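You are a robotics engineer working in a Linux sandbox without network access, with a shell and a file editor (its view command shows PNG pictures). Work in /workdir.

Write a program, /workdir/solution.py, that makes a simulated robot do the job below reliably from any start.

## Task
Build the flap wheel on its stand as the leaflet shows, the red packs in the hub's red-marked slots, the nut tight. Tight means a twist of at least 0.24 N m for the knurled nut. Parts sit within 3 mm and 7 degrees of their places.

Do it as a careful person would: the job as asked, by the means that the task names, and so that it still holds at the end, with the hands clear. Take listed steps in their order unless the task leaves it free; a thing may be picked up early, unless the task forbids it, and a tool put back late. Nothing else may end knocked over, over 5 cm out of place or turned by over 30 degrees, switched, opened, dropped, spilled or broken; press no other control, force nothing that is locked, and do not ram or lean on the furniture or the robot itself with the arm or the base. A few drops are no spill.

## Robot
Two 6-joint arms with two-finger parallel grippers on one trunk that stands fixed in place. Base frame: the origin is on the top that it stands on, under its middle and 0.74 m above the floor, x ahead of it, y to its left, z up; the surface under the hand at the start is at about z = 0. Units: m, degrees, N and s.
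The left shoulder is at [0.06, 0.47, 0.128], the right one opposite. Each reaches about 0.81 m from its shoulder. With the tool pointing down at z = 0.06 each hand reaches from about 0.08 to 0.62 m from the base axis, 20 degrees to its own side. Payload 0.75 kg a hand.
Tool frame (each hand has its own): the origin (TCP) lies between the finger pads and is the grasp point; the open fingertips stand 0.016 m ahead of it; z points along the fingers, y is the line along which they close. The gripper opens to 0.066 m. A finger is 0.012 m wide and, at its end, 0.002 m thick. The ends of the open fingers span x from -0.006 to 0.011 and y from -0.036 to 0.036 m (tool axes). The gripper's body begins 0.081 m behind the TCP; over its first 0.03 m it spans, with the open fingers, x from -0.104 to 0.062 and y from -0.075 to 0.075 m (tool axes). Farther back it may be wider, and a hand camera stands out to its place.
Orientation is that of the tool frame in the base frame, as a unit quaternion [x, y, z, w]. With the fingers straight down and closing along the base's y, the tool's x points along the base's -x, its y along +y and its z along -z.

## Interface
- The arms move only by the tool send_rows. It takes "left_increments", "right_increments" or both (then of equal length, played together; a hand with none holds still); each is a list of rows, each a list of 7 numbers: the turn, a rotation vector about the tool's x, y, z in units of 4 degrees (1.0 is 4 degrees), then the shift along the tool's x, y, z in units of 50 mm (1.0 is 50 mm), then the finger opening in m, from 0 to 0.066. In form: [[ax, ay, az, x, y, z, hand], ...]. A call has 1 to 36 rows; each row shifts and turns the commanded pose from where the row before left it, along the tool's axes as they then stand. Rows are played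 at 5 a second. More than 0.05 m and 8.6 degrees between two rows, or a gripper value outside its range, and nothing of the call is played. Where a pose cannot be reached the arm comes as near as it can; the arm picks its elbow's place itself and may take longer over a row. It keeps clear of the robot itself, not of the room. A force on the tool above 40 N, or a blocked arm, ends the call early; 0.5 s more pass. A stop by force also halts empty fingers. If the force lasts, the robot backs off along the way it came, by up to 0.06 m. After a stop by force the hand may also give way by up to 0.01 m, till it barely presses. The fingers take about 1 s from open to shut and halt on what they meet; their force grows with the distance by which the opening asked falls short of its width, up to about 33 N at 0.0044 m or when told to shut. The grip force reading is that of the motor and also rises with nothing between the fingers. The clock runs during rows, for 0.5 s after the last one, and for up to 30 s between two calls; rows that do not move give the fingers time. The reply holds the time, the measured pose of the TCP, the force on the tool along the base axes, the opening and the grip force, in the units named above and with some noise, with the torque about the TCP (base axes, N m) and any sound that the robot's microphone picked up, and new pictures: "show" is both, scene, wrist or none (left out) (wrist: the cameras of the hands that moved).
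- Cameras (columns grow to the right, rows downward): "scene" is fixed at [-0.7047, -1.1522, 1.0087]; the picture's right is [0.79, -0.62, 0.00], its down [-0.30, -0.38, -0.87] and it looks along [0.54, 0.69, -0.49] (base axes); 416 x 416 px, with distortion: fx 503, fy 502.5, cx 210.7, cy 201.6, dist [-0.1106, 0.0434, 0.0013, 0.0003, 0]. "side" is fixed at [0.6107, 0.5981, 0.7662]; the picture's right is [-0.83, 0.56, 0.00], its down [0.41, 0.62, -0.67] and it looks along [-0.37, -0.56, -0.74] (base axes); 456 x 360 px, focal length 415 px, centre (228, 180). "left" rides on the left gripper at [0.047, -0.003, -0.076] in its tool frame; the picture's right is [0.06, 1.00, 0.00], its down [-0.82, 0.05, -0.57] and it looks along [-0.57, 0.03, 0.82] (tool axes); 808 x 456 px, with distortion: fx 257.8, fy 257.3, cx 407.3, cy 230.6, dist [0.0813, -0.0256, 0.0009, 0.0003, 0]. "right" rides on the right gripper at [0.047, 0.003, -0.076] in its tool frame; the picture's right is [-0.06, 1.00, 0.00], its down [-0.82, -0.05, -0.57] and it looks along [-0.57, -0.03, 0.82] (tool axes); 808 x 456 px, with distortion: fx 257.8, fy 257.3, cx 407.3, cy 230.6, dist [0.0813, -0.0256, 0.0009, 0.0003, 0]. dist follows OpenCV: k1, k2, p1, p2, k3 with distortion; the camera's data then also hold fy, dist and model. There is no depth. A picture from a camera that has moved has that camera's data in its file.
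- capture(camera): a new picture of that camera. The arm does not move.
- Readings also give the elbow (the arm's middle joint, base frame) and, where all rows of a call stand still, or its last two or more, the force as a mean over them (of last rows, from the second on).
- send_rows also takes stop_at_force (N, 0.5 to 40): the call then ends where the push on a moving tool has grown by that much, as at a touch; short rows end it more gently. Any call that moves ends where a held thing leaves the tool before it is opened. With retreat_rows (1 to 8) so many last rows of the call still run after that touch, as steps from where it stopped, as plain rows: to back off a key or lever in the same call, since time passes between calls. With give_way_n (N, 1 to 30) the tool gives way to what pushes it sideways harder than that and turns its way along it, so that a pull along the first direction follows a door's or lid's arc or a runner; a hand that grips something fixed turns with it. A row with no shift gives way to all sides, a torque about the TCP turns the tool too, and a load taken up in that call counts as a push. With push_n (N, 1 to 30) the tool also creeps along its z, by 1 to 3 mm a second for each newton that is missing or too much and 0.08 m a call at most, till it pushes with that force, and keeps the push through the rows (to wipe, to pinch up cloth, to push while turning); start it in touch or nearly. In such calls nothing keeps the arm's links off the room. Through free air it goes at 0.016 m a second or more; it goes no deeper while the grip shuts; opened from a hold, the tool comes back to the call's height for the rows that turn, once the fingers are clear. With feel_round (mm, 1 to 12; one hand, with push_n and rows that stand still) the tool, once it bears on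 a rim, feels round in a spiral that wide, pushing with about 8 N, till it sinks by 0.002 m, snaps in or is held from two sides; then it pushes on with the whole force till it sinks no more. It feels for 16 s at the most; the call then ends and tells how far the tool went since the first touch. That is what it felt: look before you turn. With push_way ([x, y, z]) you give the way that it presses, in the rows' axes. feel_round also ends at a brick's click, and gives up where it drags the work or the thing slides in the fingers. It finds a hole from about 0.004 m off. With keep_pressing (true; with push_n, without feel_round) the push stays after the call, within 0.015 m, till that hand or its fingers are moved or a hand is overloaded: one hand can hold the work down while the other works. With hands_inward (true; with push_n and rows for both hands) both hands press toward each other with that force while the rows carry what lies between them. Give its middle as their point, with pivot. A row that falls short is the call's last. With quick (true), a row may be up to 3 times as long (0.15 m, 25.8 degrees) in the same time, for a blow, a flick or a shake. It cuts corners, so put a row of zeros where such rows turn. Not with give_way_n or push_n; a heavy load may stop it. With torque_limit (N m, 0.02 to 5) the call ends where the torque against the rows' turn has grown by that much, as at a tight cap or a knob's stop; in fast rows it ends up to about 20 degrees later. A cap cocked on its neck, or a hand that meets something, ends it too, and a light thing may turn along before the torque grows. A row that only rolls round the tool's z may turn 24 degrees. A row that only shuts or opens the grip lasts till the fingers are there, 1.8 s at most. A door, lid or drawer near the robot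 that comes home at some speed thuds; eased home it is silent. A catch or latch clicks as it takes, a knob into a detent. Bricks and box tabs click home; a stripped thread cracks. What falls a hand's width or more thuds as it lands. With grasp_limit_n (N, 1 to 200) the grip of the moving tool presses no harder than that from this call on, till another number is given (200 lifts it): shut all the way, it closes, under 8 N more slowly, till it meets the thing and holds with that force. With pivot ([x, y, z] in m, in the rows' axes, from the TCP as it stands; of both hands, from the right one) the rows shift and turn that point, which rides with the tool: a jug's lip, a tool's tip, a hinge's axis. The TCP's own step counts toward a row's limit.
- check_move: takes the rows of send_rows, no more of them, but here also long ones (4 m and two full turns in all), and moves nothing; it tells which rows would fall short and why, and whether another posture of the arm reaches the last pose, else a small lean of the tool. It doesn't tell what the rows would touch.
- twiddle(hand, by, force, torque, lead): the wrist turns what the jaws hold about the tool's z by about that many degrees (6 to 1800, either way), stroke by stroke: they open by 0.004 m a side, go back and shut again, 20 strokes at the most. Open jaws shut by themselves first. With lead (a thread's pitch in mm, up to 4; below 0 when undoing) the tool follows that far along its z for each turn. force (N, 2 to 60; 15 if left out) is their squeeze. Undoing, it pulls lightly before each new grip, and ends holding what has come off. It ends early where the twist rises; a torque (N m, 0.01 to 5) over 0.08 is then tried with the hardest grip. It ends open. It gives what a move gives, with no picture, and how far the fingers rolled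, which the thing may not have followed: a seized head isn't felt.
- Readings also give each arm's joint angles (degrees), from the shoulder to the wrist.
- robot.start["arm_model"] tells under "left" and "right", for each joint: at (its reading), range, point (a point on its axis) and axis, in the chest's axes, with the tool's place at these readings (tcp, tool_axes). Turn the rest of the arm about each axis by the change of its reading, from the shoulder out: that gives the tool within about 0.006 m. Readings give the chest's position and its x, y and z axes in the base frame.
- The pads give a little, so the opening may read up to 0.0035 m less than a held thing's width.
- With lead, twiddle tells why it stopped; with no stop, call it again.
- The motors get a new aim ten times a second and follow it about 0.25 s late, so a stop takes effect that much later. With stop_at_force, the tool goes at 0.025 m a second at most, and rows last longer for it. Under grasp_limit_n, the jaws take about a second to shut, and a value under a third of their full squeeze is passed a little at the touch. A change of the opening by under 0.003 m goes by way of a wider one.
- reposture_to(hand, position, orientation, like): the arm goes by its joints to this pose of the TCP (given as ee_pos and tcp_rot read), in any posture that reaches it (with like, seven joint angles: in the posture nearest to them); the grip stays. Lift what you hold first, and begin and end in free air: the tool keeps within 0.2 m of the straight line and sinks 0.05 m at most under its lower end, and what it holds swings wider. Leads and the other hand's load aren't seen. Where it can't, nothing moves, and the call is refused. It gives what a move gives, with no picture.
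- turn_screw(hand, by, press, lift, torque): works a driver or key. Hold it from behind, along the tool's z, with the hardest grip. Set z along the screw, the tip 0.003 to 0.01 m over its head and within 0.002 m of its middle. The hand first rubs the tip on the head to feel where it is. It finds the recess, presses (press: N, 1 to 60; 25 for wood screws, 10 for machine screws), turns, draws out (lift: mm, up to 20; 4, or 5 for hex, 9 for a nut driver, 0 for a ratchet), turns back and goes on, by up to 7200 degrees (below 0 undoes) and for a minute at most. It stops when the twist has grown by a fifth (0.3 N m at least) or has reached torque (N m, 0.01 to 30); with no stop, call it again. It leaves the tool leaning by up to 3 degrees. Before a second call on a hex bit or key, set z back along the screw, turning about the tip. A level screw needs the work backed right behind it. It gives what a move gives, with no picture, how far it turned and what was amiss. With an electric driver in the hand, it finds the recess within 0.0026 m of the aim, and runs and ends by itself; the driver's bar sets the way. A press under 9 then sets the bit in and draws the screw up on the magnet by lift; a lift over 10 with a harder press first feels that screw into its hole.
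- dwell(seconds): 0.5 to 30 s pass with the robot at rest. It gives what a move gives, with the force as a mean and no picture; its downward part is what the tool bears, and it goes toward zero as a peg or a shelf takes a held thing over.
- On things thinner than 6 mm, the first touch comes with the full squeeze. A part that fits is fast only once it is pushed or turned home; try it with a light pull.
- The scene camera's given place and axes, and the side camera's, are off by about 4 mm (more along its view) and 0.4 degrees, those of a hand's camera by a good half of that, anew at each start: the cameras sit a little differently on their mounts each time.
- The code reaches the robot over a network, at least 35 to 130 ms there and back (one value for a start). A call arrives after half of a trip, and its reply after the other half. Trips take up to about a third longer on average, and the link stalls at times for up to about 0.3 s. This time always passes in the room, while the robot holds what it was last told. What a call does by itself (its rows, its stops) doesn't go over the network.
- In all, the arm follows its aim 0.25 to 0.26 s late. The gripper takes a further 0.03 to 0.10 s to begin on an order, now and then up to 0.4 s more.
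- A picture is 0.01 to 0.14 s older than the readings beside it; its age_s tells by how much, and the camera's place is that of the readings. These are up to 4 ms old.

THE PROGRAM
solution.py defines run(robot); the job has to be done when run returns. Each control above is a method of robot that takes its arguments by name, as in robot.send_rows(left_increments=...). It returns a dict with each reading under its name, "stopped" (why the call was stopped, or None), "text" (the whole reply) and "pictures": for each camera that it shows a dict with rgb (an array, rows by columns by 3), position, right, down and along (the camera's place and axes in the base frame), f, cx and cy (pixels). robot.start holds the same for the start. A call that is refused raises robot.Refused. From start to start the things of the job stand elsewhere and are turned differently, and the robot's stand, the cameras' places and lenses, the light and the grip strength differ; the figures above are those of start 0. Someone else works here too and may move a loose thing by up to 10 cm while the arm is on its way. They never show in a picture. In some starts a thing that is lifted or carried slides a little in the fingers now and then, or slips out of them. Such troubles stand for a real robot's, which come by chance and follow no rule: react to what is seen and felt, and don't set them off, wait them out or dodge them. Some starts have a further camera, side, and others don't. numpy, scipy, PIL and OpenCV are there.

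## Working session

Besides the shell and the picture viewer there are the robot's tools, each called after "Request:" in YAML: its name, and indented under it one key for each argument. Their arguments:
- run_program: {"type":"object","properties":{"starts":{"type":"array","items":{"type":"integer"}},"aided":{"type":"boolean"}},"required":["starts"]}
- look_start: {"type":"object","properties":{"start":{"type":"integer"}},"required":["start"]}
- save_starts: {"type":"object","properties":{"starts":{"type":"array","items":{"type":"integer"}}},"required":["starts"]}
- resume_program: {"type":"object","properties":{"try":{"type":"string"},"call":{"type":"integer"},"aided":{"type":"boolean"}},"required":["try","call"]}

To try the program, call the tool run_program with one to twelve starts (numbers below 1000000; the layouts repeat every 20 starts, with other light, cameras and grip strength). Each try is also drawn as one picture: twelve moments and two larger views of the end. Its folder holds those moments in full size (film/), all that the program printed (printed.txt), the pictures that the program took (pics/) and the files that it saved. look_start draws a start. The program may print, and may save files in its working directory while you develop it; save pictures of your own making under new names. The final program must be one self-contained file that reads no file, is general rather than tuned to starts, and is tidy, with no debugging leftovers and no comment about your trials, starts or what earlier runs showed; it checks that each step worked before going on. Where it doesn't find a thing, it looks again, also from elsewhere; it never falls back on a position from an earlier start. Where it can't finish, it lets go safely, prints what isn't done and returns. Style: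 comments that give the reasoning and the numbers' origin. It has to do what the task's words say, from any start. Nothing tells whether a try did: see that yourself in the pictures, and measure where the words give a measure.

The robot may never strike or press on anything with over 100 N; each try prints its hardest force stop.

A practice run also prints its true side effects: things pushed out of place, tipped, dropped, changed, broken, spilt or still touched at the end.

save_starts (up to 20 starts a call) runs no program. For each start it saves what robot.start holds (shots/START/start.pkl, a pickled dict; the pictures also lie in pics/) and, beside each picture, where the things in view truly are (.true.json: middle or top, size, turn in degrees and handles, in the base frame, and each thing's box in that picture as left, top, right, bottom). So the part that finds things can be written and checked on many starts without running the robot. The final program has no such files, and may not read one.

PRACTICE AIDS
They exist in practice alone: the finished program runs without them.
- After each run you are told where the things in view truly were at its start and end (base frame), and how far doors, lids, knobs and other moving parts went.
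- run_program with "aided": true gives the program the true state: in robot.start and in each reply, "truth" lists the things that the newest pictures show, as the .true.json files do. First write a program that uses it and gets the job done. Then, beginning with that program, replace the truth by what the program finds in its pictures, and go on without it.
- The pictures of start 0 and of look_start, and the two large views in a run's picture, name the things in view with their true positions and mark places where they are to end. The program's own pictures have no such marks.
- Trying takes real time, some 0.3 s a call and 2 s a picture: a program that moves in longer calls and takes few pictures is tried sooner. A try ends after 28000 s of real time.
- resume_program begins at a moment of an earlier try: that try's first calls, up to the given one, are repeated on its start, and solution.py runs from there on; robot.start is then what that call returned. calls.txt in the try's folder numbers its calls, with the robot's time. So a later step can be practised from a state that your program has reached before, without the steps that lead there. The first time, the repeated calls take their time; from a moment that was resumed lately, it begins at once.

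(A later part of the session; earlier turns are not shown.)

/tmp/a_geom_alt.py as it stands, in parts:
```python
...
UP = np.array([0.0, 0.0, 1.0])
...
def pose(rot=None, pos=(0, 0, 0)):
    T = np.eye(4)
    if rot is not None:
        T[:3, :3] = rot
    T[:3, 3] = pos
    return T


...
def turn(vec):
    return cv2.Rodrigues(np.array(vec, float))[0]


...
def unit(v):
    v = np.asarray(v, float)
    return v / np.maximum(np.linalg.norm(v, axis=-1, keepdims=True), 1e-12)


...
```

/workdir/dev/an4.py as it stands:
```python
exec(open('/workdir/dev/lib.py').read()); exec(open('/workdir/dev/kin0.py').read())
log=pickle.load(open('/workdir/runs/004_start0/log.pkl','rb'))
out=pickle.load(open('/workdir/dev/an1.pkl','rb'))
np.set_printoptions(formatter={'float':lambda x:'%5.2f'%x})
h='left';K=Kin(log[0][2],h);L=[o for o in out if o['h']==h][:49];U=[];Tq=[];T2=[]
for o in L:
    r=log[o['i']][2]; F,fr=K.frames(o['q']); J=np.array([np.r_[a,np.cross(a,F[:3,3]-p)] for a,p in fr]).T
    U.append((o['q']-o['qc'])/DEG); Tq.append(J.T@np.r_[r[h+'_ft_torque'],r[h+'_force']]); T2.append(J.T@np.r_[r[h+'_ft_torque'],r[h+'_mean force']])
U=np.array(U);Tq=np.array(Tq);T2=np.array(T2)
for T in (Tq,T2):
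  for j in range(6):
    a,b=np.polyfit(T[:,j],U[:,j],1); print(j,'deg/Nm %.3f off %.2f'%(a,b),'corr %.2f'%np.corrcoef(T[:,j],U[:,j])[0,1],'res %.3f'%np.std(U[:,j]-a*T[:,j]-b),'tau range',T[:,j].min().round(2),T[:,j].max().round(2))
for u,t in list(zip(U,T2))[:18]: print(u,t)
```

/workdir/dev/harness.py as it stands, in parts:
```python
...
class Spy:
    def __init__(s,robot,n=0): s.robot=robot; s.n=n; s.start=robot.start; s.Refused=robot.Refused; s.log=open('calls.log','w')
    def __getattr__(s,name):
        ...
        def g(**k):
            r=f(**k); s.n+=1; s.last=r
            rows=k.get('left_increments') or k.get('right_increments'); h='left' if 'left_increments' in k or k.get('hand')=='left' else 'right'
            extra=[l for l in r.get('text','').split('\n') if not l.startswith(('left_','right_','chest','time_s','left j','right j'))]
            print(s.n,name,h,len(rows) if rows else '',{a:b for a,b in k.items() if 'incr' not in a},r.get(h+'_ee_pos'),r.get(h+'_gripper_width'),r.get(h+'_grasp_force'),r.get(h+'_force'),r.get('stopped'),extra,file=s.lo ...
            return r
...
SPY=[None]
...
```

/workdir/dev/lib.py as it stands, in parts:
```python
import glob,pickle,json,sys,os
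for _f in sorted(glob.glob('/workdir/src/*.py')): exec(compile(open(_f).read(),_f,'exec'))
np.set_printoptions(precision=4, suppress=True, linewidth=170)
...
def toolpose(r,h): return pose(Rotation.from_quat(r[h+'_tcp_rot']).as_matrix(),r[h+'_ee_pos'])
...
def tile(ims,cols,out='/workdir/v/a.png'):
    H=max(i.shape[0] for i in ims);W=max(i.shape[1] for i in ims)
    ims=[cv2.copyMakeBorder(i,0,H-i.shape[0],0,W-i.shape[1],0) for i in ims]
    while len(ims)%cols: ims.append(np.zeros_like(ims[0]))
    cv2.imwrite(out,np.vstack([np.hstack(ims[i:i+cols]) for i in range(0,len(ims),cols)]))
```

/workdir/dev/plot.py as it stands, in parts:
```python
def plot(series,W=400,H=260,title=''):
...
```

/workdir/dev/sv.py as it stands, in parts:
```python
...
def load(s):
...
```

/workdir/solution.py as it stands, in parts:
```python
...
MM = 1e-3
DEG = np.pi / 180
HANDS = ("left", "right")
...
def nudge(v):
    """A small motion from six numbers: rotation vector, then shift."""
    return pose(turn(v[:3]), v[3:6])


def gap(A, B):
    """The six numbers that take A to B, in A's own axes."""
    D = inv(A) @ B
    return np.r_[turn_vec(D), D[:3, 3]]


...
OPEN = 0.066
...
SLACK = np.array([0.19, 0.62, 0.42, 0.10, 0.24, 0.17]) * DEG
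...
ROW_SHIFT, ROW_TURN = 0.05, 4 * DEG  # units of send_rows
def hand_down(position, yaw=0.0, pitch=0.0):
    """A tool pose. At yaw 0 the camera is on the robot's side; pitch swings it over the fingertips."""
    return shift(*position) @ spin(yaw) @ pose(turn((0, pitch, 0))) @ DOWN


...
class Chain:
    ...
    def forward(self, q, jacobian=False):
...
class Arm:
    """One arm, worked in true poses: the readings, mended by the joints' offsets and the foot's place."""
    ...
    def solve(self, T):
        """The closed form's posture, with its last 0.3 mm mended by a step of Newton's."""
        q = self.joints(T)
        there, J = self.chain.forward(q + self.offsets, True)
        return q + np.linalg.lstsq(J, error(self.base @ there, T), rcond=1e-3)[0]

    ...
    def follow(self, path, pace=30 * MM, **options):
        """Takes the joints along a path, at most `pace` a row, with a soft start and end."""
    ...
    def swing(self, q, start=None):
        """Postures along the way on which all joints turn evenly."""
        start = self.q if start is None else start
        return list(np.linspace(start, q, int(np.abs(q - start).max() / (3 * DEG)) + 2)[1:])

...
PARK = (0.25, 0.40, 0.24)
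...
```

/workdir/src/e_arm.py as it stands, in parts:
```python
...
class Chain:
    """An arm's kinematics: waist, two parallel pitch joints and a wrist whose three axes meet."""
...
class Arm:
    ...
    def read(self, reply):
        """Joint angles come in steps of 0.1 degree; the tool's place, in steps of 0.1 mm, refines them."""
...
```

```bash
cd /workdir && python3 - <<'E'
import re
s=open('dev/lib.py').read()
s=s.replace("for _f in sorted(glob.glob('/workdir/src/*.py')): exec(compile(open(_f).read(),_f,'exec'))","open('/tmp/all_src.py','w').write(''.join(open(_f).read() for _f in sorted(glob.glob('/workdir/src/*.py')))); exec(compile(open('/tmp/all_src.py').read(),'/tmp/all_src.py','exec'))")
open('dev/lib.py','w').write(s)
s=open('dev/harness.py').read()
s=s.replace("s.log=open('calls.log','w')","s.log=open('calls.log','w'); s.full=open('full.pkl','wb'); pickle.dump((n,'start',{},{k:v for k,v in robot.start.items() if k!='pictures'}),s.full)")
s=s.replace("r=f(**k); s.n+=1; s.last=r","r=f(**k); s.n+=1; s.last=r; pickle.dump((s.n,name,k,{a:b for a,b in r.items() if a!='pictures'}),s.full); s.full.flush()")
open('dev/harness.py','w').write(s)
E
python3 dev/an4.py 2>&1 | tail -32
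```

```text
0 deg/Nm 0.368 off -0.05 corr 0.56 res 0.129 tau range -0.64 0.53
1 deg/Nm -0.052 off 0.29 corr -0.12 res 0.466 tau range -1.58 2.76
2 deg/Nm 0.119 off 0.13 corr 0.86 res 0.200 tau range -4.42 4.28
3 deg/Nm 0.036 off 0.12 corr 0.08 res 0.054 tau range -0.35 0.2
4 deg/Nm -0.087 off -0.01 corr -0.63 res 0.175 tau range -3.03 2.38
5 deg/Nm 2.611 off -0.03 corr 0.52 res 0.113 tau range -0.04 0.05
0 deg/Nm 0.912 off -0.09 corr 0.76 res 0.101 tau range -0.21 0.31
1 deg/Nm -0.057 off 0.30 corr -0.13 res 0.465 tau range -1.41 2.33
2 deg/Nm 0.119 off 0.12 corr 0.86 res 0.198 tau range -4.31 3.93
3 deg/Nm 0.194 off 0.12 corr 0.26 res 0.052 tau range -0.15 0.13
4 deg/Nm -0.087 off -0.01 corr -0.63 res 0.173 tau range -2.95 2.28
5 deg/Nm 2.612 off -0.03 corr 0.52 res 0.113 tau range -0.04 0.05
[-0.01  0.39 -0.57 -0.02  0.43 -0.01] [ 0.21 -0.84 -2.51  0.00 -1.25 -0.02]
[ 0.09  0.14 -0.25 -0.02  0.37  0.09] [ 0.09 -0.54 -1.07 -0.06 -0.39 -0.02]
[ 0.11 -0.13  0.20  0.04  0.09  0.11] [ 0.28  0.63  2.05 -0.01  1.31 -0.04]
[ 0.11 -0.32  0.31  0.06 -0.09  0.10] [ 0.23  0.95  3.57 -0.05  2.21  0.00]
[ 0.08 -0.36  0.26  0.12 -0.09  0.06] [ 0.15  0.99  3.89 -0.04  2.28 -0.02]
[ 0.14 -0.50  0.57  0.06 -0.16  0.13] [ 0.11  0.87  3.68 -0.03  2.25  0.05]
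[-0.06 -0.25  0.19  0.06 -0.03 -0.07] [ 0.05 -0.12  0.94 -0.10  0.84  0.00]
[-0.27 -0.06 -0.06  0.06  0.03 -0.28] [-0.07 -0.72 -1.56 -0.13 -0.81 -0.04]
[-0.30  0.22 -0.20  0.13  0.20 -0.20] [-0.09 -0.92 -2.63 -0.15 -1.33 -0.03]
[-0.27  0.33 -0.06  0.17  0.10 -0.18] [-0.11 -0.79 -3.19 -0.14 -1.79 -0.03]
[-0.30  0.58 -0.24  0.15  0.29 -0.33] [ 0.02 -0.40 -3.43 -0.06 -2.19 -0.01]
[-0.23  0.75 -0.41  0.15  0.30 -0.25] [-0.15 -0.76 -3.78 -0.12 -2.32 -0.01]
[-0.25  0.96 -0.26  0.07  0.29 -0.26] [-0.03 -0.29 -4.25 -0.07 -2.86  0.00]
[-0.24  1.01 -0.22  0.07  0.19 -0.14] [-0.15 -0.18 -4.31 -0.10 -2.95 -0.03]
[-0.04  0.71  0.21  0.13 -0.04 -0.06] [-0.01  0.09 -3.20 -0.05 -2.24  0.00]
[ 0.21  0.46  0.52  0.03 -0.16  0.20] [-0.00  1.37  0.55 -0.04 -0.23  0.02]
[ 0.15  0.17  0.57  0.11 -0.27  0.13] [ 0.09  1.92  2.51 -0.01  0.76  0.05]
[ 0.17  0.59 -0.11  0.11 -0.00  0.15] [ 0.16  0.52 -0.93  0.04 -0.94  0.04]
```

```bash
cd /workdir && cat > dev/servo_run.py <<'E'
def run(robot):
    SPY[0]=robot=Spy(robot); rng=np.random.default_rng(1)
    arms=[Arm(robot,h) for h in HANDS]
    for arm in arms: arm.follow(arm.swing(arm.solve(hand_down(np.multiply(PARK,(1,arm.side,1))))))
    for arm in arms:
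        for pos in ((0.29,0.0,0.17),(0.25,0.10,0.17)):
            goal=hand_down(np.multiply(pos,(1,arm.side,1)))
            arm.follow(arm.swing(arm.solve(goal)))
            aim=arm.q+arm.lead
            for i in range(45):
                g=goal@nudge(rng.normal(size=6)*np.r_[[0.4*DEG]*3,[1.5*MM]*3])
                d=arm.solve(g)-arm.q
                new=np.where(rng.random(6)<0.7,arm.q+d+np.sign(d)*SLACK*rng.uniform(.5,1.0),aim)
                n=(1,3,6)[i%3]
                poses=[arm.chain.forward(aim+(new-aim)*t) for t in np.arange(n+1)/n]
                rows=[np.round(np.r_[gap(a,b)/([ROW_TURN]*3+[ROW_SHIFT]*3),OPEN],7).tolist() for a,b in zip(poses,poses[1:])]
                arm.read(robot.send_rows(**{arm.hand+'_increments':rows})); aim=new; arm.lead=aim-arm.q
                if i%5==4: arm.read(robot.send_rows(**{arm.hand+'_increments':[[0]*6+[OPEN]]*3})); arm.lead=aim-arm.q
        arm.follow(arm.swing(arm.solve(hand_down(np.multiply(PARK,(1,arm.side,1))))))
E
cat src/*.py dev/harness.py dev/servo_run.py > solution.py
```

```text
(no output)
```

Request:
run_program:
  starts: [3]

```text
start 3: the program ran to its end; ended at 300 s after 224 calls; force stops 0; side effects: none; picture: runs/011_start3/film.png
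truly, at the start (base frame, m): steel flange middle [0.328, 0.201, 0.004], turned -86.0 degrees; slotted hub middle [0.241, 0.114, 0.018], turned -117.0 degrees; red flap pack middle [0.09, 0.054, 0.018], turned 17.0 degrees; green flap pack middle [0.099, -0.209, 0.018], turned -174.0 degrees; red flap pack middle [0.156, -0.029, 0.018], turned -49.0 degrees; green flap pack middle [0.347, -0.301, 0.018], turned 91.0 degrees; red flap pack middle [0.375, -0.024, 0.018], turned 27.0 degrees; green flap pack middle [0.313, -0.149, 0.018], turned -80.0 degrees; red flap pack middle [0.309, 0.396, 0.018], turned 100.0 degrees; green flap pack middle [0.322, -0.423, 0.018], turned 145.0 degrees; blue cover plate middle [0.441, 0.243, 0.004], turned 128.0 degrees; black spacer middle [0.401, 0.051, 0.004], turned 89.0 degrees; knurled nut middle [0.073, -0.154, 0.009], turned 128.0 degrees; wire brush middle [0.61, 0.47, 0.02], turned -82.0 degrees; parts bin middle [0.58, -0.57, 0.063], turned -90.0 degrees; leaflet middle [0.579, -0.11, 0.133], turned -82.0 degrees
truly, at the end (base frame, m): steel flange middle [0.328, 0.201, 0.004], turned -86.0 degrees; slotted hub middle [0.241, 0.114, 0.018], turned -117.0 degrees; red flap pack middle [0.09, 0.054, 0.018], turned 17.0 degrees; green flap pack middle [0.099, -0.209, 0.018], turned -174.0 degrees; red flap pack middle [0.156, -0.029, 0.018], turned -49.0 degrees; green flap pack middle [0.347, -0.301, 0.018], turned 91.0 degrees; red flap pack middle [0.375, -0.024, 0.018], turned 27.0 degrees; green flap pack middle [0.313, -0.149, 0.018], turned -80.0 degrees; red flap pack middle [0.309, 0.396, 0.018], turned 100.0 degrees; green flap pack middle [0.322, -0.423, 0.018], turned 145.0 degrees; blue cover plate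 middle [0.441, 0.243, 0.004], turned 128.0 degrees; black spacer middle [0.401, 0.051, 0.004], turned 89.0 degrees; knurled nut middle [0.073, -0.154, 0.009], turned 128.0 degrees; parts bin middle [0.58, -0.57, 0.063], turned -90.0 degrees; wire brush middle [0.61, 0.47, 0.02], turned -82.0 degrees
```

```bash
cd /workdir && cat > dev/full.py <<'E'
def loadfull(d):
    L=[]; f=open(d+'/full.pkl','rb')
    while True:
        try: L.append(pickle.load(f))
        except EOFError: return L
class FR: pass
def track(L):
    """per call: hand, aim (joint), q, reply"""
    start=L[0][3]; out=[]; arms={}
    for h in HANDS:
        a=Arm.__new__(Arm); a.hand=h; a.chain=Chain(start,h); a.errors,a.offsets,a.base=np.zeros(15),np.zeros(6),np.eye(4); a.read(start); a.cmd=toolpose(start,h); a.aim=a.q.copy(); arms[h]=a
    for n,name,k,r in L[1:]:
        for h in HANDS:
            rows=k.get(h+'_increments')
            if rows is None: continue
            a=arms[h]; q0=a.q.copy(); aim0=a.aim.copy()
            for row in rows: a.cmd=a.cmd@pose(turn(np.array(row[:3])*4*DEG),np.array(row[3:6])*.05)
            a.aim=a.solve(a.cmd); a.read(r)
            T,J=a.chain.forward(a.q,True)
            out.append(dict(n=n,h=h,rows=len(rows),q0=q0,aim0=aim0,q=a.q.copy(),aim=a.aim.copy(),r=r,J=J,T=T,k=k))
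    return out
E
cat > dev/an6.py <<'E'
exec(open('/workdir/dev/lib.py').read()); exec(open('/workdir/dev/full.py').read()); exec(open('/workdir/dev/plot.py').read())
np.set_printoptions(formatter={'float':lambda x:'%5.2f'%x})
O=track(loadfull('/workdir/runs/011_start3'))
for o in O[2:42]:
    f=np.array(o['r'][o['h']+'_force']); m=np.array(o['r'][o['h']+'_ft_torque'])
    print(o['n'],o['rows'],'daim',(o['aim']-o['aim0'])/DEG,'dq',(o['q']-o['q0'])/DEG,'lead',(o['aim']-o['q'])/DEG,'tau',o['J'].T@np.r_[m,f])
E
python3 dev/an6.py; cat dev/plot.py
```

```text
3 18 daim [43.57 67.07 -69.43  0.15  3.09 43.80] dq [43.44 66.26 -68.00 -0.31  2.75 43.72] lead [-0.32  0.12 -1.09  0.69  0.42 -0.06] tau [ 0.38  2.09  4.72  0.31  3.62  0.00]
4 1 daim [-0.01 -1.15 -0.01  0.86 -0.01 -0.77] dq [-0.00  0.06 -1.75  0.53  1.29 -0.51] lead [-0.34 -1.10  0.65  1.02 -0.88 -0.32] tau [ 0.29  2.31  3.87  0.03  2.69  0.05]
5 3 daim [-0.25  0.00 -0.14 -0.71 -0.00 -0.00] dq [-0.37 -0.00  0.10 -0.33 -0.51 -0.35] lead [-0.22 -1.10  0.41  0.64 -0.38  0.03] tau [ 0.23 -2.06 -3.27  0.19 -2.14 -0.05]
6 6 daim [-0.01 -0.70  0.01  0.16 -0.64  0.53] dq [ 0.12 -0.06  0.44  0.01 -0.88  0.75] lead [-0.35 -1.74 -0.02  0.79 -0.13 -0.19] tau [ 0.44 -0.25 -3.11  0.03 -3.05 -0.01]
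7 1 daim [ 0.39  0.00  0.06 -0.00  0.52 -0.00] dq [ 0.25 -0.04  0.21 -0.04  0.47 -0.05] lead [-0.20 -1.69 -0.17  0.83 -0.08 -0.14] tau [ 0.01  2.18  0.89 -0.08 -0.50  0.03]
8 3 daim [-0.65  0.27  1.27  0.15 -0.01 -0.01] dq [-0.54 -0.05  1.23  0.10  0.04 -0.02] lead [-0.31 -1.37 -0.13  0.87 -0.13 -0.12] tau [-0.13  1.17 -0.04 -0.18 -0.87  0.01]
9 3 daim [ 0.00  0.00  0.00  0.00  0.00  0.00] dq [-0.00 -0.01 -0.04 -0.00  0.06 -0.00] lead [-0.31 -1.36 -0.09  0.88 -0.19 -0.12] tau [-0.10  1.00 -0.01 -0.15 -0.74  0.05]
10 6 daim [ 0.01  1.94 -2.01  0.08 -0.06  0.01] dq [-0.02  0.50 -1.03  0.04 -0.21 -0.07] lead [-0.28  0.08 -1.07  0.92 -0.03 -0.04] tau [-0.15  2.09  4.77 -0.09  3.89  0.06]
11 1 daim [ 0.65  0.01 -1.11 -0.22  1.05 -0.15] dq [ 0.39  0.15 -1.30 -0.03  0.76  0.02] lead [-0.02 -0.07 -0.88  0.72  0.26 -0.21] tau [ 0.42  2.01  4.69  0.25  3.69 -0.02]
12 3 daim [ 0.17 -0.01  1.04  0.22 -0.00  0.79] dq [ 0.31  0.28  0.22  0.13  0.16  0.47] lead [-0.17 -0.35 -0.06  0.81  0.09  0.11] tau [ 0.09 -2.26 -2.61 -0.11 -1.31  0.01]
13 6 daim [-1.13 -2.25  0.06  0.34 -2.14 -0.79] dq [-0.87 -0.55 -0.10  0.18 -1.68 -0.56] lead [-0.42 -2.05  0.11  0.97 -0.36 -0.13] tau [-0.43  0.24 -2.77 -0.20 -3.01  0.04]
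14 1 daim [ 1.20  0.96  0.14 -0.80  1.74  0.47] dq [ 0.98 -0.09  0.09 -0.31  1.45  0.17] lead [-0.20 -1.00  0.16  0.49 -0.08  0.17] tau [ 0.28 -0.65 -1.68  0.16 -1.53 -0.01]
15 3 daim [ 0.00  0.00  0.00  0.00  0.00  0.00] dq [ 0.01  0.01 -0.02 -0.02  0.09  0.00] lead [-0.21 -1.02  0.18  0.51 -0.16  0.17] tau [ 0.12 -0.42 -1.60  0.16 -1.47 -0.02]
16 3 daim [ 0.00  0.27  0.05  0.55 -0.03  0.03] dq [ 0.00 -0.01  0.37  0.06 -0.10  0.01] lead [-0.21 -0.73 -0.14  1.00 -0.09  0.19] tau [ 0.07 -1.21 -3.13 -0.07 -2.48  0.07]
17 6 daim [ 0.00 -0.36  0.95 -0.00 -0.71 -0.00] dq [ 0.01  0.00  0.40  0.00 -0.40  0.01] lead [-0.22 -1.10  0.41  1.00 -0.39  0.18] tau [ 0.18 -2.06 -3.54 -0.05 -2.39  0.01]
18 1 daim [-0.77  2.44 -3.31  0.44  0.03  0.43] dq [-0.68  1.34 -2.13  0.35 -0.35  0.40] lead [-0.31 -0.00 -0.77  1.09 -0.00  0.21] tau [-0.06  2.24  4.87 -0.12  3.90  0.02]
19 3 daim [ 0.34 -2.63  0.04 -0.86 -0.03 -0.72] dq [ 0.15 -0.62 -0.27 -0.39  0.06 -0.32] lead [-0.12 -2.01 -0.46  0.61 -0.08 -0.19] tau [-0.29  2.21  0.03 -0.02 -1.41  0.00]
20 6 daim [ 0.02 -0.91  4.74 -0.00 -0.67  0.81] dq [ 0.10 -1.11  4.34 -0.07 -0.84  0.63] lead [-0.20 -1.81 -0.05  0.67  0.08 -0.00] tau [ 0.06 -1.17 -5.35  0.08 -4.74 -0.03]
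21 3 daim [ 0.00  0.00  0.00  0.00  0.00  0.00] dq [-0.00 -0.03 -0.00 -0.00  0.02 -0.00] lead [-0.20 -1.78 -0.05  0.68  0.06 -0.00] tau [ 0.12 -0.21 -3.78  0.12 -3.79 -0.05]
22 1 daim [ 0.28  0.00 -0.01 -0.28  2.34 -0.00] dq [ 0.19 -0.03 -0.03 -0.36  2.59  0.17] lead [-0.10 -1.76 -0.03  0.76 -0.19 -0.17] tau [-0.63  2.71  1.85 -0.12  0.17 -0.02]
23 3 daim [-0.80  2.64 -3.65  1.04 -0.11  0.02] dq [-0.60  1.35 -3.74  0.69  0.19 -0.13] lead [-0.30 -0.46  0.06  1.10 -0.49 -0.02] tau [-0.04  2.33  4.94 -0.14  3.82 -0.01]
24 6 daim [ 0.52 -1.62  1.84 -0.70 -0.02 -0.01] dq [ 0.22 -0.05  1.43 -0.22 -0.24  0.14] lead [ 0.00 -2.03  0.48  0.62 -0.27 -0.17] tau [-0.25 -1.69 -5.53 -0.01 -4.75 -0.05]
25 1 daim [ 0.44  0.21  0.06 -0.71 -1.84 -0.78] dq [ 0.58 -0.15  0.49 -0.93 -1.92 -0.79] lead [-0.13 -1.67  0.04  0.84 -0.18 -0.16] tau [ 0.16 -1.63 -5.65  0.10 -4.92  0.00]
26 3 daim [-0.61 -0.43  0.41  0.33  0.61 -0.34] dq [-0.50 -0.29  0.50  0.33  0.16 -0.43] lead [-0.25 -1.81 -0.05  0.84  0.27 -0.08] tau [ 0.25 -1.28 -5.44 -0.06 -5.04  0.05]
27 3 daim [ 0.00  0.00  0.00  0.00  0.00  0.00] dq [-0.01 -0.03  0.01  0.03  0.09 -0.05] lead [-0.25 -1.78 -0.07  0.81  0.18 -0.02] tau [ 0.31 -0.91 -4.33  0.12 -4.18  0.00]
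28 6 daim [-0.00  0.74 -1.94  0.64  0.45  0.01] dq [-0.01 -0.04 -1.55  0.53  0.75  0.07] lead [-0.25 -1.00 -0.45  0.92 -0.13 -0.09] tau [-0.21  2.43  3.26 -0.17  1.91  0.02]
29 1 daim [ 0.69 -0.62  1.61  0.04 -0.01 -0.01] dq [ 0.56 -0.06  1.55  0.09 -0.31  0.00] lead [-0.11 -1.56 -0.40  0.86  0.18 -0.09] tau [ 0.24 -1.25 -5.13 -0.03 -4.53 -0.00]
30 3 daim [-0.64  0.00 -0.76  0.01 -0.75  0.39] dq [-0.42  0.04 -0.63  0.12 -0.25  0.35] lead [-0.33 -1.60 -0.52  0.75 -0.32 -0.05] tau [ 0.62  2.57  1.31  0.21 -0.07 -0.04]
31 6 daim [ 0.00  0.94 -1.15  0.06  1.34 -0.93] dq [ 0.02 -0.05 -0.78  0.00  0.62 -0.42] lead [-0.35 -0.60 -0.89  0.81  0.40 -0.57] tau [ 0.23  1.62  2.27  0.00  1.32 -0.04]
32 1 daim [-0.20 -0.01  1.74 -0.06 -1.59  0.14] dq [-0.36 -0.02  1.37 -0.04 -1.55 -0.33] lead [-0.19 -0.59 -0.51  0.79  0.36 -0.10] tau [-0.06 -1.74 -3.66 -0.08 -2.72  0.02]
33 3 daim [ 0.00  0.00  0.00  0.00  0.00  0.00] dq [-0.01 -0.01  0.07  0.02 -0.04 -0.01] lead [-0.18 -0.58 -0.59  0.77  0.40 -0.09] tau [-0.03 -1.95 -3.69 -0.05 -2.60  0.04]
34 3 daim [ 0.30  0.00 -0.01 -0.48  0.00 -0.00] dq [-0.00 -0.00 -0.09 -0.08  0.64 -0.01] lead [ 0.12 -0.58 -0.50  0.38 -0.24 -0.09] tau [-0.37  2.49  4.09  0.00  2.70 -0.02]
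35 6 daim [-0.68 -0.20  0.02  0.60 -0.01 -0.43] dq [-0.16 -0.00 -0.02 -0.03 -0.34 -0.08] lead [-0.40 -0.78 -0.47  1.01  0.10 -0.44] tau [ 0.40  1.06  1.43  0.07  0.75  0.00]
36 1 daim [-0.00 -0.14  0.00  0.00 -0.00  0.88] dq [-0.01  0.04 -0.20  0.05  0.41  0.32] lead [-0.39 -0.96 -0.27  0.96 -0.32  0.12] tau [ 0.04  2.74  3.60 -0.05  2.03 -0.01]
37 3 daim [ 0.67 -1.67  2.49 -0.24 -0.02  0.37] dq [ 0.39 -1.14  2.59 -0.05 -0.64  0.50] lead [-0.11 -1.49 -0.36  0.77  0.30 -0.01] tau [-0.03 -0.63 -4.45 -0.05 -4.14 -0.01]
38 6 daim [ 0.46  2.45 -3.30 -0.75  0.96  0.18] dq [ 0.30  0.76 -2.50 -0.41  0.96  0.12] lead [ 0.05  0.20 -1.16  0.42  0.30  0.05] tau [ 0.17  2.35  4.95  0.19  3.71 -0.04]
39 3 daim [ 0.00  0.00  0.00  0.00  0.00  0.00] dq [ 0.01  0.04 -0.06  0.00  0.02  0.00] lead [ 0.04  0.17 -1.10  0.42  0.29  0.05] tau [-0.11  1.66  4.33  0.07  3.50 -0.07]
40 1 daim [-0.81 -0.00  0.02  1.22 -1.58  0.00] dq [-0.52  0.65 -1.11  0.76 -0.39  0.01] lead [-0.25 -0.48  0.03  0.88 -0.91  0.04] tau [-0.40  1.96  4.68 -0.28  3.98  0.02]
41 3 daim [ 0.97 -0.67  0.08 -1.01  0.00 -0.00] dq [ 0.85 -0.00 -0.01 -0.67 -0.60  0.04] lead [-0.12 -1.15  0.12  0.54 -0.30  0.00] tau [-0.19 -0.58 -2.28  0.05 -1.97 -0.03]
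42 6 daim [-0.52 -0.58  1.29  0.12  0.81 -0.52] dq [-0.37 -0.03  1.48 -0.20  0.42 -0.44] lead [-0.27 -1.71 -0.07  0.87  0.08 -0.08] tau [ 0.03 -0.24 -3.08 -0.03 -3.24  0.04]
def plot(series,W=400,H=260,title=''):
    im=np.full((H,W,3),255,np.uint8); a=np.array(series,float); lo,hi=a.min(),a.max()+1e-9
    cols=[(0,0,255),(0,160,0),(255,0,0),(0,160,200),(200,0,200),(0,0,0),(128,128,128)]
    a=a.reshape(len(a),-1)
    for j in range(a.shape[1]):
        pts=np.c_[np.linspace(5,W-5,len(a)),H-10-(a[:,j]-lo)/(hi-lo)*(H-35)]
        cv2.polylines(im,[(pts*16).astype(np.int32)],False,cols[j%7],1,cv2.LINE_AA,4)
    cv2.putText(im,f'{title} {lo:.2f}..{hi:.2f}',(5,14),0,.45,(0,0,0),1); cv2.rectangle(im,(0,0),(W-1,H-1),(180,180,180)); return im
```

```bash
cd /workdir && cat > dev/an7.py <<'E'
exec(open('/workdir/dev/lib.py').read()); exec(open('/workdir/dev/full.py').read()); exec(open('/workdir/dev/plot.py').read())
np.set_printoptions(formatter={'float':lambda x:'%5.1f'%x})
O=track(loadfull('/workdir/runs/011_start3'))
U6=np.array([DEG]*3+[MM]*3)
for o in O[2:57]:
    f=np.array(o['r'][o['h']+'_force']); m=np.array(o['r'][o['h']+'_ft_torque'])
    out=unit((o['T'][:3,3]-(0.06,0.47,0))*(1,1,0)); R=np.array([out,np.cross(UP,out),UP]); B=np.kron(np.eye(2),R); J=B@o['J']
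    s=[1,3,5]
    print(o['n'],o['rows'],'dcmd',(J@(o['aim']-o['aim0'])/U6)[s],'dx',(J@(o['q']-o['q0'])/U6)[s],'err',(J@(o['aim']-o['q'])/U6)[s],'f',(R@f)[[0,2]],'m %.2f'%(R@m)[1],'t %.1f'%o['r']['time_s'])
E
python3 dev/an7.py
```

```text
3 18 dcmd [  0.3 236.2 -253.3] dx [  0.6 232.7 -253.4] err [ -0.6   1.8   4.6] f [-19.0  -5.6] m -0.16 t 8.6
4 1 dcmd [ -1.2  -0.8  10.6] dx [ -0.4   0.5   8.5] err [ -1.3   0.4   6.7] f [-14.1  -5.8] m -0.11 t 9.4
5 3 dcmd [ -0.1   0.4   0.7] dx [ -0.4   1.5  -0.5] err [ -1.1  -0.7   7.9] f [ 11.8   5.3] m 0.21 t 10.9
6 6 dcmd [ -1.3   1.7   6.4] dx [ -0.5   1.8  -1.7] err [ -1.9  -0.8  16.0] f [ 16.4   2.2] m 0.23 t 12.7
7 1 dcmd [  0.6  -2.0  -0.3] dx [  0.6  -2.3  -0.7] err [ -1.9  -0.4  16.3] f [  1.3  -4.5] m -0.24 t 13.5
8 3 dcmd [  1.5  -3.6  -9.0] dx [  1.2  -3.8  -5.9] err [ -1.6  -0.0  13.1] f [  3.1  -2.5] m -0.24 t 14.7
9 3 dcmd [  0.0   0.0   0.0] dx [  0.0  -0.1   0.3] err [ -1.6   0.1  12.8] f [  2.5  -2.2] m -0.23 t 15.9
10 6 dcmd [ -0.1   7.3  -7.3] dx [ -0.7   4.1   0.8] err [ -1.0   3.3   4.8] f [-18.8  -5.0] m 0.15 t 17.7
11 1 dcmd [ -0.1  -0.5   5.7] dx [ -0.4   1.1   5.3] err [ -0.7   1.5   5.1] f [-19.8  -5.9] m -0.27 t 18.6
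12 3 dcmd [  1.0  -3.0  -5.3] dx [  0.7  -1.0  -3.7] err [ -0.3  -0.4   3.5] f [  7.8   5.3] m 0.23 t 19.9
13 6 dcmd [ -4.3   5.6  20.6] dx [ -2.3   5.7   5.8] err [ -2.3  -0.6  18.4] f [ 16.2   1.3] m 0.23 t 21.7
14 1 dcmd [  2.8  -5.7  -9.5] dx [  1.5  -5.4   0.4] err [ -0.9  -1.0   8.3] f [  6.6   1.4] m -0.20 t 22.5
15 3 dcmd [  0.0   0.0   0.0] dx [  0.1  -0.2  -0.0] err [ -1.0  -0.7   8.3] f [  7.3   1.4] m -0.01 t 23.7
16 3 dcmd [  0.3   0.2  -2.7] dx [  0.3  -0.7  -1.8] err [ -1.0   0.2   7.4] f [ 13.7   3.9] m 0.26 t 24.9
17 6 dcmd [ -0.1  -0.5  -1.6] dx [ -0.0   0.3  -2.1] err [ -1.1  -0.6   7.9] f [ 13.2   5.4] m 0.24 t 26.7
18 1 dcmd [ -0.8  10.8  -5.3] dx [ -1.1   8.1  -1.3] err [ -0.8   2.2   4.1] f [-20.1  -5.9] m -0.13 t 27.6
19 3 dcmd [ -2.6  -2.1  24.2] dx [ -0.8   0.1   7.2] err [ -2.6  -0.1  21.1] f [  6.4  -3.9] m -0.16 t 28.8
20 6 dcmd [  3.2 -12.5 -16.2] dx [  2.4 -10.8 -12.3] err [ -1.8  -1.2  16.8] f [ 25.0   4.3] m 0.25 t 30.7
21 3 dcmd [  0.0   0.0   0.0] dx [ -0.0  -0.1   0.3] err [ -1.8  -1.1  16.5] f [ 19.2   1.7] m 0.03 t 31.9
22 1 dcmd [  2.3  -8.1   0.5] dx [  2.5  -9.0   0.9] err [ -2.0  -0.3  15.8] f [ -2.2  -5.8] m -0.19 t 32.7
23 3 dcmd [ -1.1  12.4  -5.5] dx [ -2.2  10.8   6.9] err [ -0.9   1.2   3.8] f [-20.5  -6.5] m -0.24 t 33.9
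24 6 dcmd [  0.2  -6.3   5.4] dx [  1.1  -3.4  -6.9] err [ -1.8  -1.6  16.0] f [ 25.4   5.4] m 0.26 t 35.7
25 1 dcmd [ -1.6   6.4  -2.3] dx [ -1.6   5.2  -1.2] err [ -1.8  -0.5  15.0] f [ 25.8   5.1] m 0.21 t 36.5
26 3 dcmd [  0.6  -3.6   1.9] dx [  0.4  -2.2   0.1] err [ -1.6  -1.8  16.8] f [ 24.8   3.8] m -0.10 t 37.8
27 3 dcmd [  0.0   0.0   0.0] dx [  0.1  -0.4   0.2] err [ -1.7  -1.5  16.6] f [ 19.7   2.5] m -0.26 t 39.0
28 6 dcmd [ -0.8   4.4   3.3] dx [ -0.8   1.7   8.4] err [ -1.6   1.0  11.5] f [-10.7  -5.9] m -0.23 t 40.8
29 1 dcmd [  1.0  -5.1  -2.5] dx [  1.2  -3.5  -7.4] err [ -1.8  -0.4  16.3] f [ 24.2   4.5] m 0.28 t 41.6
30 3 dcmd [ -1.5   4.8   3.9] dx [ -0.8   2.7   2.9] err [ -2.4   1.6  17.3] f [  1.1  -4.5] m 0.17 t 42.8
31 6 dcmd [  1.1  -0.7  -2.7] dx [ -0.2  -0.0   4.5] err [ -1.1   0.7  10.2] f [ -8.0  -4.2] m -0.26 t 44.6
32 1 dcmd [  0.1   0.4  -9.0] dx [ -0.2   1.4  -6.9] err [ -0.7  -0.1   8.1] f [ 14.8   4.7] m 0.23 t 45.5
33 3 dcmd [  0.0   0.0   0.0] dx [  0.0  -0.1  -0.3] err [ -0.8  -0.0   8.4] f [ 14.3   5.1] m 0.24 t 46.7
34 3 dcmd [ -0.0   0.0   0.0] dx [  0.6  -2.0   0.5] err [ -1.3   2.0   7.9] f [-14.8  -6.2] m -0.24 t 47.9
35 6 dcmd [ -0.2  -0.1   1.8] dx [ -0.4   1.2   0.1] err [ -1.2   0.6   9.6] f [ -5.0  -2.8] m -0.24 t 49.7
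36 1 dcmd [ -0.1  -0.1   1.3] dx [  0.2  -0.8   0.7] err [ -1.5   1.3  10.2] f [-11.5  -6.5] m -0.26 t 50.5
37 3 dcmd [  0.8  -8.5   2.3] dx [  0.8  -6.4  -3.0] err [ -1.6  -0.8  15.3] f [ 21.4   2.8] m 0.12 t 51.7
38 6 dcmd [  0.1   7.9  -5.3] dx [ -0.8   4.4   6.0] err [ -0.7   2.4   4.1] f [-19.8  -6.4] m -0.23 t 53.5
39 3 dcmd [  0.0   0.0   0.0] dx [ -0.0   0.1   0.0] err [ -0.6   2.3   4.1] f [-18.5  -4.9] m -0.19 t 54.8
40 1 dcmd [ -1.6   5.5  -0.0] dx [ -0.9   5.0  -0.2] err [ -1.4   2.7   4.3] f [-18.7  -4.6] m 0.25 t 55.6
41 3 dcmd [ -0.6  -0.7   5.8] dx [ -0.6   2.1   0.1] err [ -1.3  -0.1  10.0] f [ 11.2   2.4] m 0.27 t 56.8
42 6 dcmd [  1.5  -7.0  -1.2] dx [  1.9  -5.9  -7.3] err [ -1.7  -1.0  15.9] f [ 15.1   0.9] m -0.23 t 58.6
43 1 dcmd [ -0.8  -1.7   2.5] dx [ -0.3  -2.5   2.4] err [ -2.1  -0.3  16.0] f [ 25.3   4.8] m 0.22 t 59.4
44 3 dcmd [  1.9  -4.2  -5.3] dx [  1.3  -5.1  -1.2] err [ -1.5   0.6  11.7] f [ -3.2  -3.9] m -0.25 t 60.6
45 3 dcmd [  0.0   0.0   0.0] dx [  0.1  -0.5   0.3] err [ -1.6   1.1  11.4] f [ -5.1  -4.4] m -0.23 t 61.9
46 6 dcmd [ -0.0   0.0   0.0] dx [ -0.1   0.2   0.3] err [ -1.5   0.9  11.2] f [  4.7   0.8] m 0.21 t 63.7
47 1 dcmd [ -1.8   7.9   5.1] dx [ -1.9   5.8   9.2] err [ -1.4   2.7   7.2] f [-15.6  -5.3] m 0.16 t 64.5
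48 3 dcmd [  1.9  -5.8  -9.9] dx [  1.0  -2.9  -7.8] err [ -0.5  -0.1   5.1] f [ 10.0   4.5] m 0.23 t 65.7
49 6 dcmd [ -1.5   8.3   3.9] dx [ -0.9   5.1   3.8] err [ -1.1   3.0   5.2] f [ -5.2  -0.7] m 0.26 t 67.6
50 1 dcmd [  1.4  -4.6  -4.1] dx [  0.5  -1.8  -0.2] err [ -0.2   0.3   1.2] f [ -0.8   2.3] m -0.25 t 68.4
51 3 dcmd [  0.0   0.0   0.0] dx [  0.1  -0.2  -0.3] err [ -0.3   0.4   1.5] f [ -1.5   1.6] m -0.27 t 69.6
52 3 dcmd [ -1.7  -0.2   9.3] dx [ -0.0   0.6  -5.0] err [ -2.0  -0.3  15.8] f [ 25.2   5.2] m 0.25 t 70.8
53 6 dcmd [  1.1   0.6  -9.9] dx [  0.2  -0.8  -2.3] err [ -1.1   1.1   8.2] f [ 11.0   3.1] m 0.28 t 72.7
54 1 dcmd [ -0.4  -0.8  13.3] dx [ -0.2  -0.7  10.9] err [ -1.3   0.8  10.6] f [-11.1  -6.0] m -0.21 t 73.5
55 3 dcmd [ -0.8   0.3  -1.4] dx [ -0.5   2.1  -2.4] err [ -1.6  -1.0  11.6] f [ 17.7   4.6] m 0.26 t 74.7
56 6 dcmd [ -0.9  -0.7   8.5] dx [ -0.4  -1.3   2.0] err [ -2.1  -0.4  18.1] f [ 11.2  -1.9] m -0.21 t 76.5
57 3 dcmd [  0.0   0.0   0.0] dx [ -0.1  -0.0   0.5] err [ -2.1  -0.4  17.6] f [ 12.1  -1.2] m -0.22 t 77.7
```

```bash
cd /workdir && cat > dev/an8.py <<'E'
exec(open('/workdir/dev/lib.py').read()); exec(open('/workdir/dev/full.py').read()); exec(open('/workdir/dev/plot.py').read())
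np.set_printoptions(formatter={'float':lambda x:'%5.2f'%x})
L=loadfull('/workdir/runs/011_start3'); O=track(L)
U6=np.array([DEG]*3+[MM]*3)
ims=[]
for h,lo,hi in (('left',3,57),('left',58,112),('right',114,168)):
    ch=Chain(L[0][3],h); S=[o for o in O if lo<=o['n']<=hi and o['h']==h]
    tau=[];lead=[];rows=[]
    for o in S:
        f=np.array(o['r'][h+'_force']); m=np.array(o['r'][h+'_ft_torque']); J=o['J']; r=o['T'][:3,:3]@ch.wrist
        Jw=J[3:]+np.cross(J[:3].T,r).T
        tau.append(np.r_[Jw[:,:3].T@f, J[:3,3:].T@m]); lead.append((o['aim']-o['q'])/DEG); rows.append(o['rows'])
    tau=np.array(tau);lead=np.array(lead);rows=np.array(rows)
    for j in range(6):
        im=np.full((260,260,3),255,np.uint8); x,y=tau[:,j],lead[:,j]
        for a,b,n in zip(x,y,rows): cv2.circle(im,(int(10+240*(a-x.min())/np.ptp(x)),int(250-230*(b-y.min())/np.ptp(y))),3,{1:(0,0,255),3:(0,160,0)}.get(n,(255,0,0)),-1)
        cv2.putText(im,'j%d t %.2f..%.2f l %.2f..%.2f'%(j+1,x.min(),x.max(),y.min(),y.max()),(3,12),0,.4,(0,0,0),1); cv2.rectangle(im,(0,0),(259,259),(0,0,0)); ims.append(im)
tile(ims,6)
E
python3 dev/an8.py
```

```text
(no output)
```

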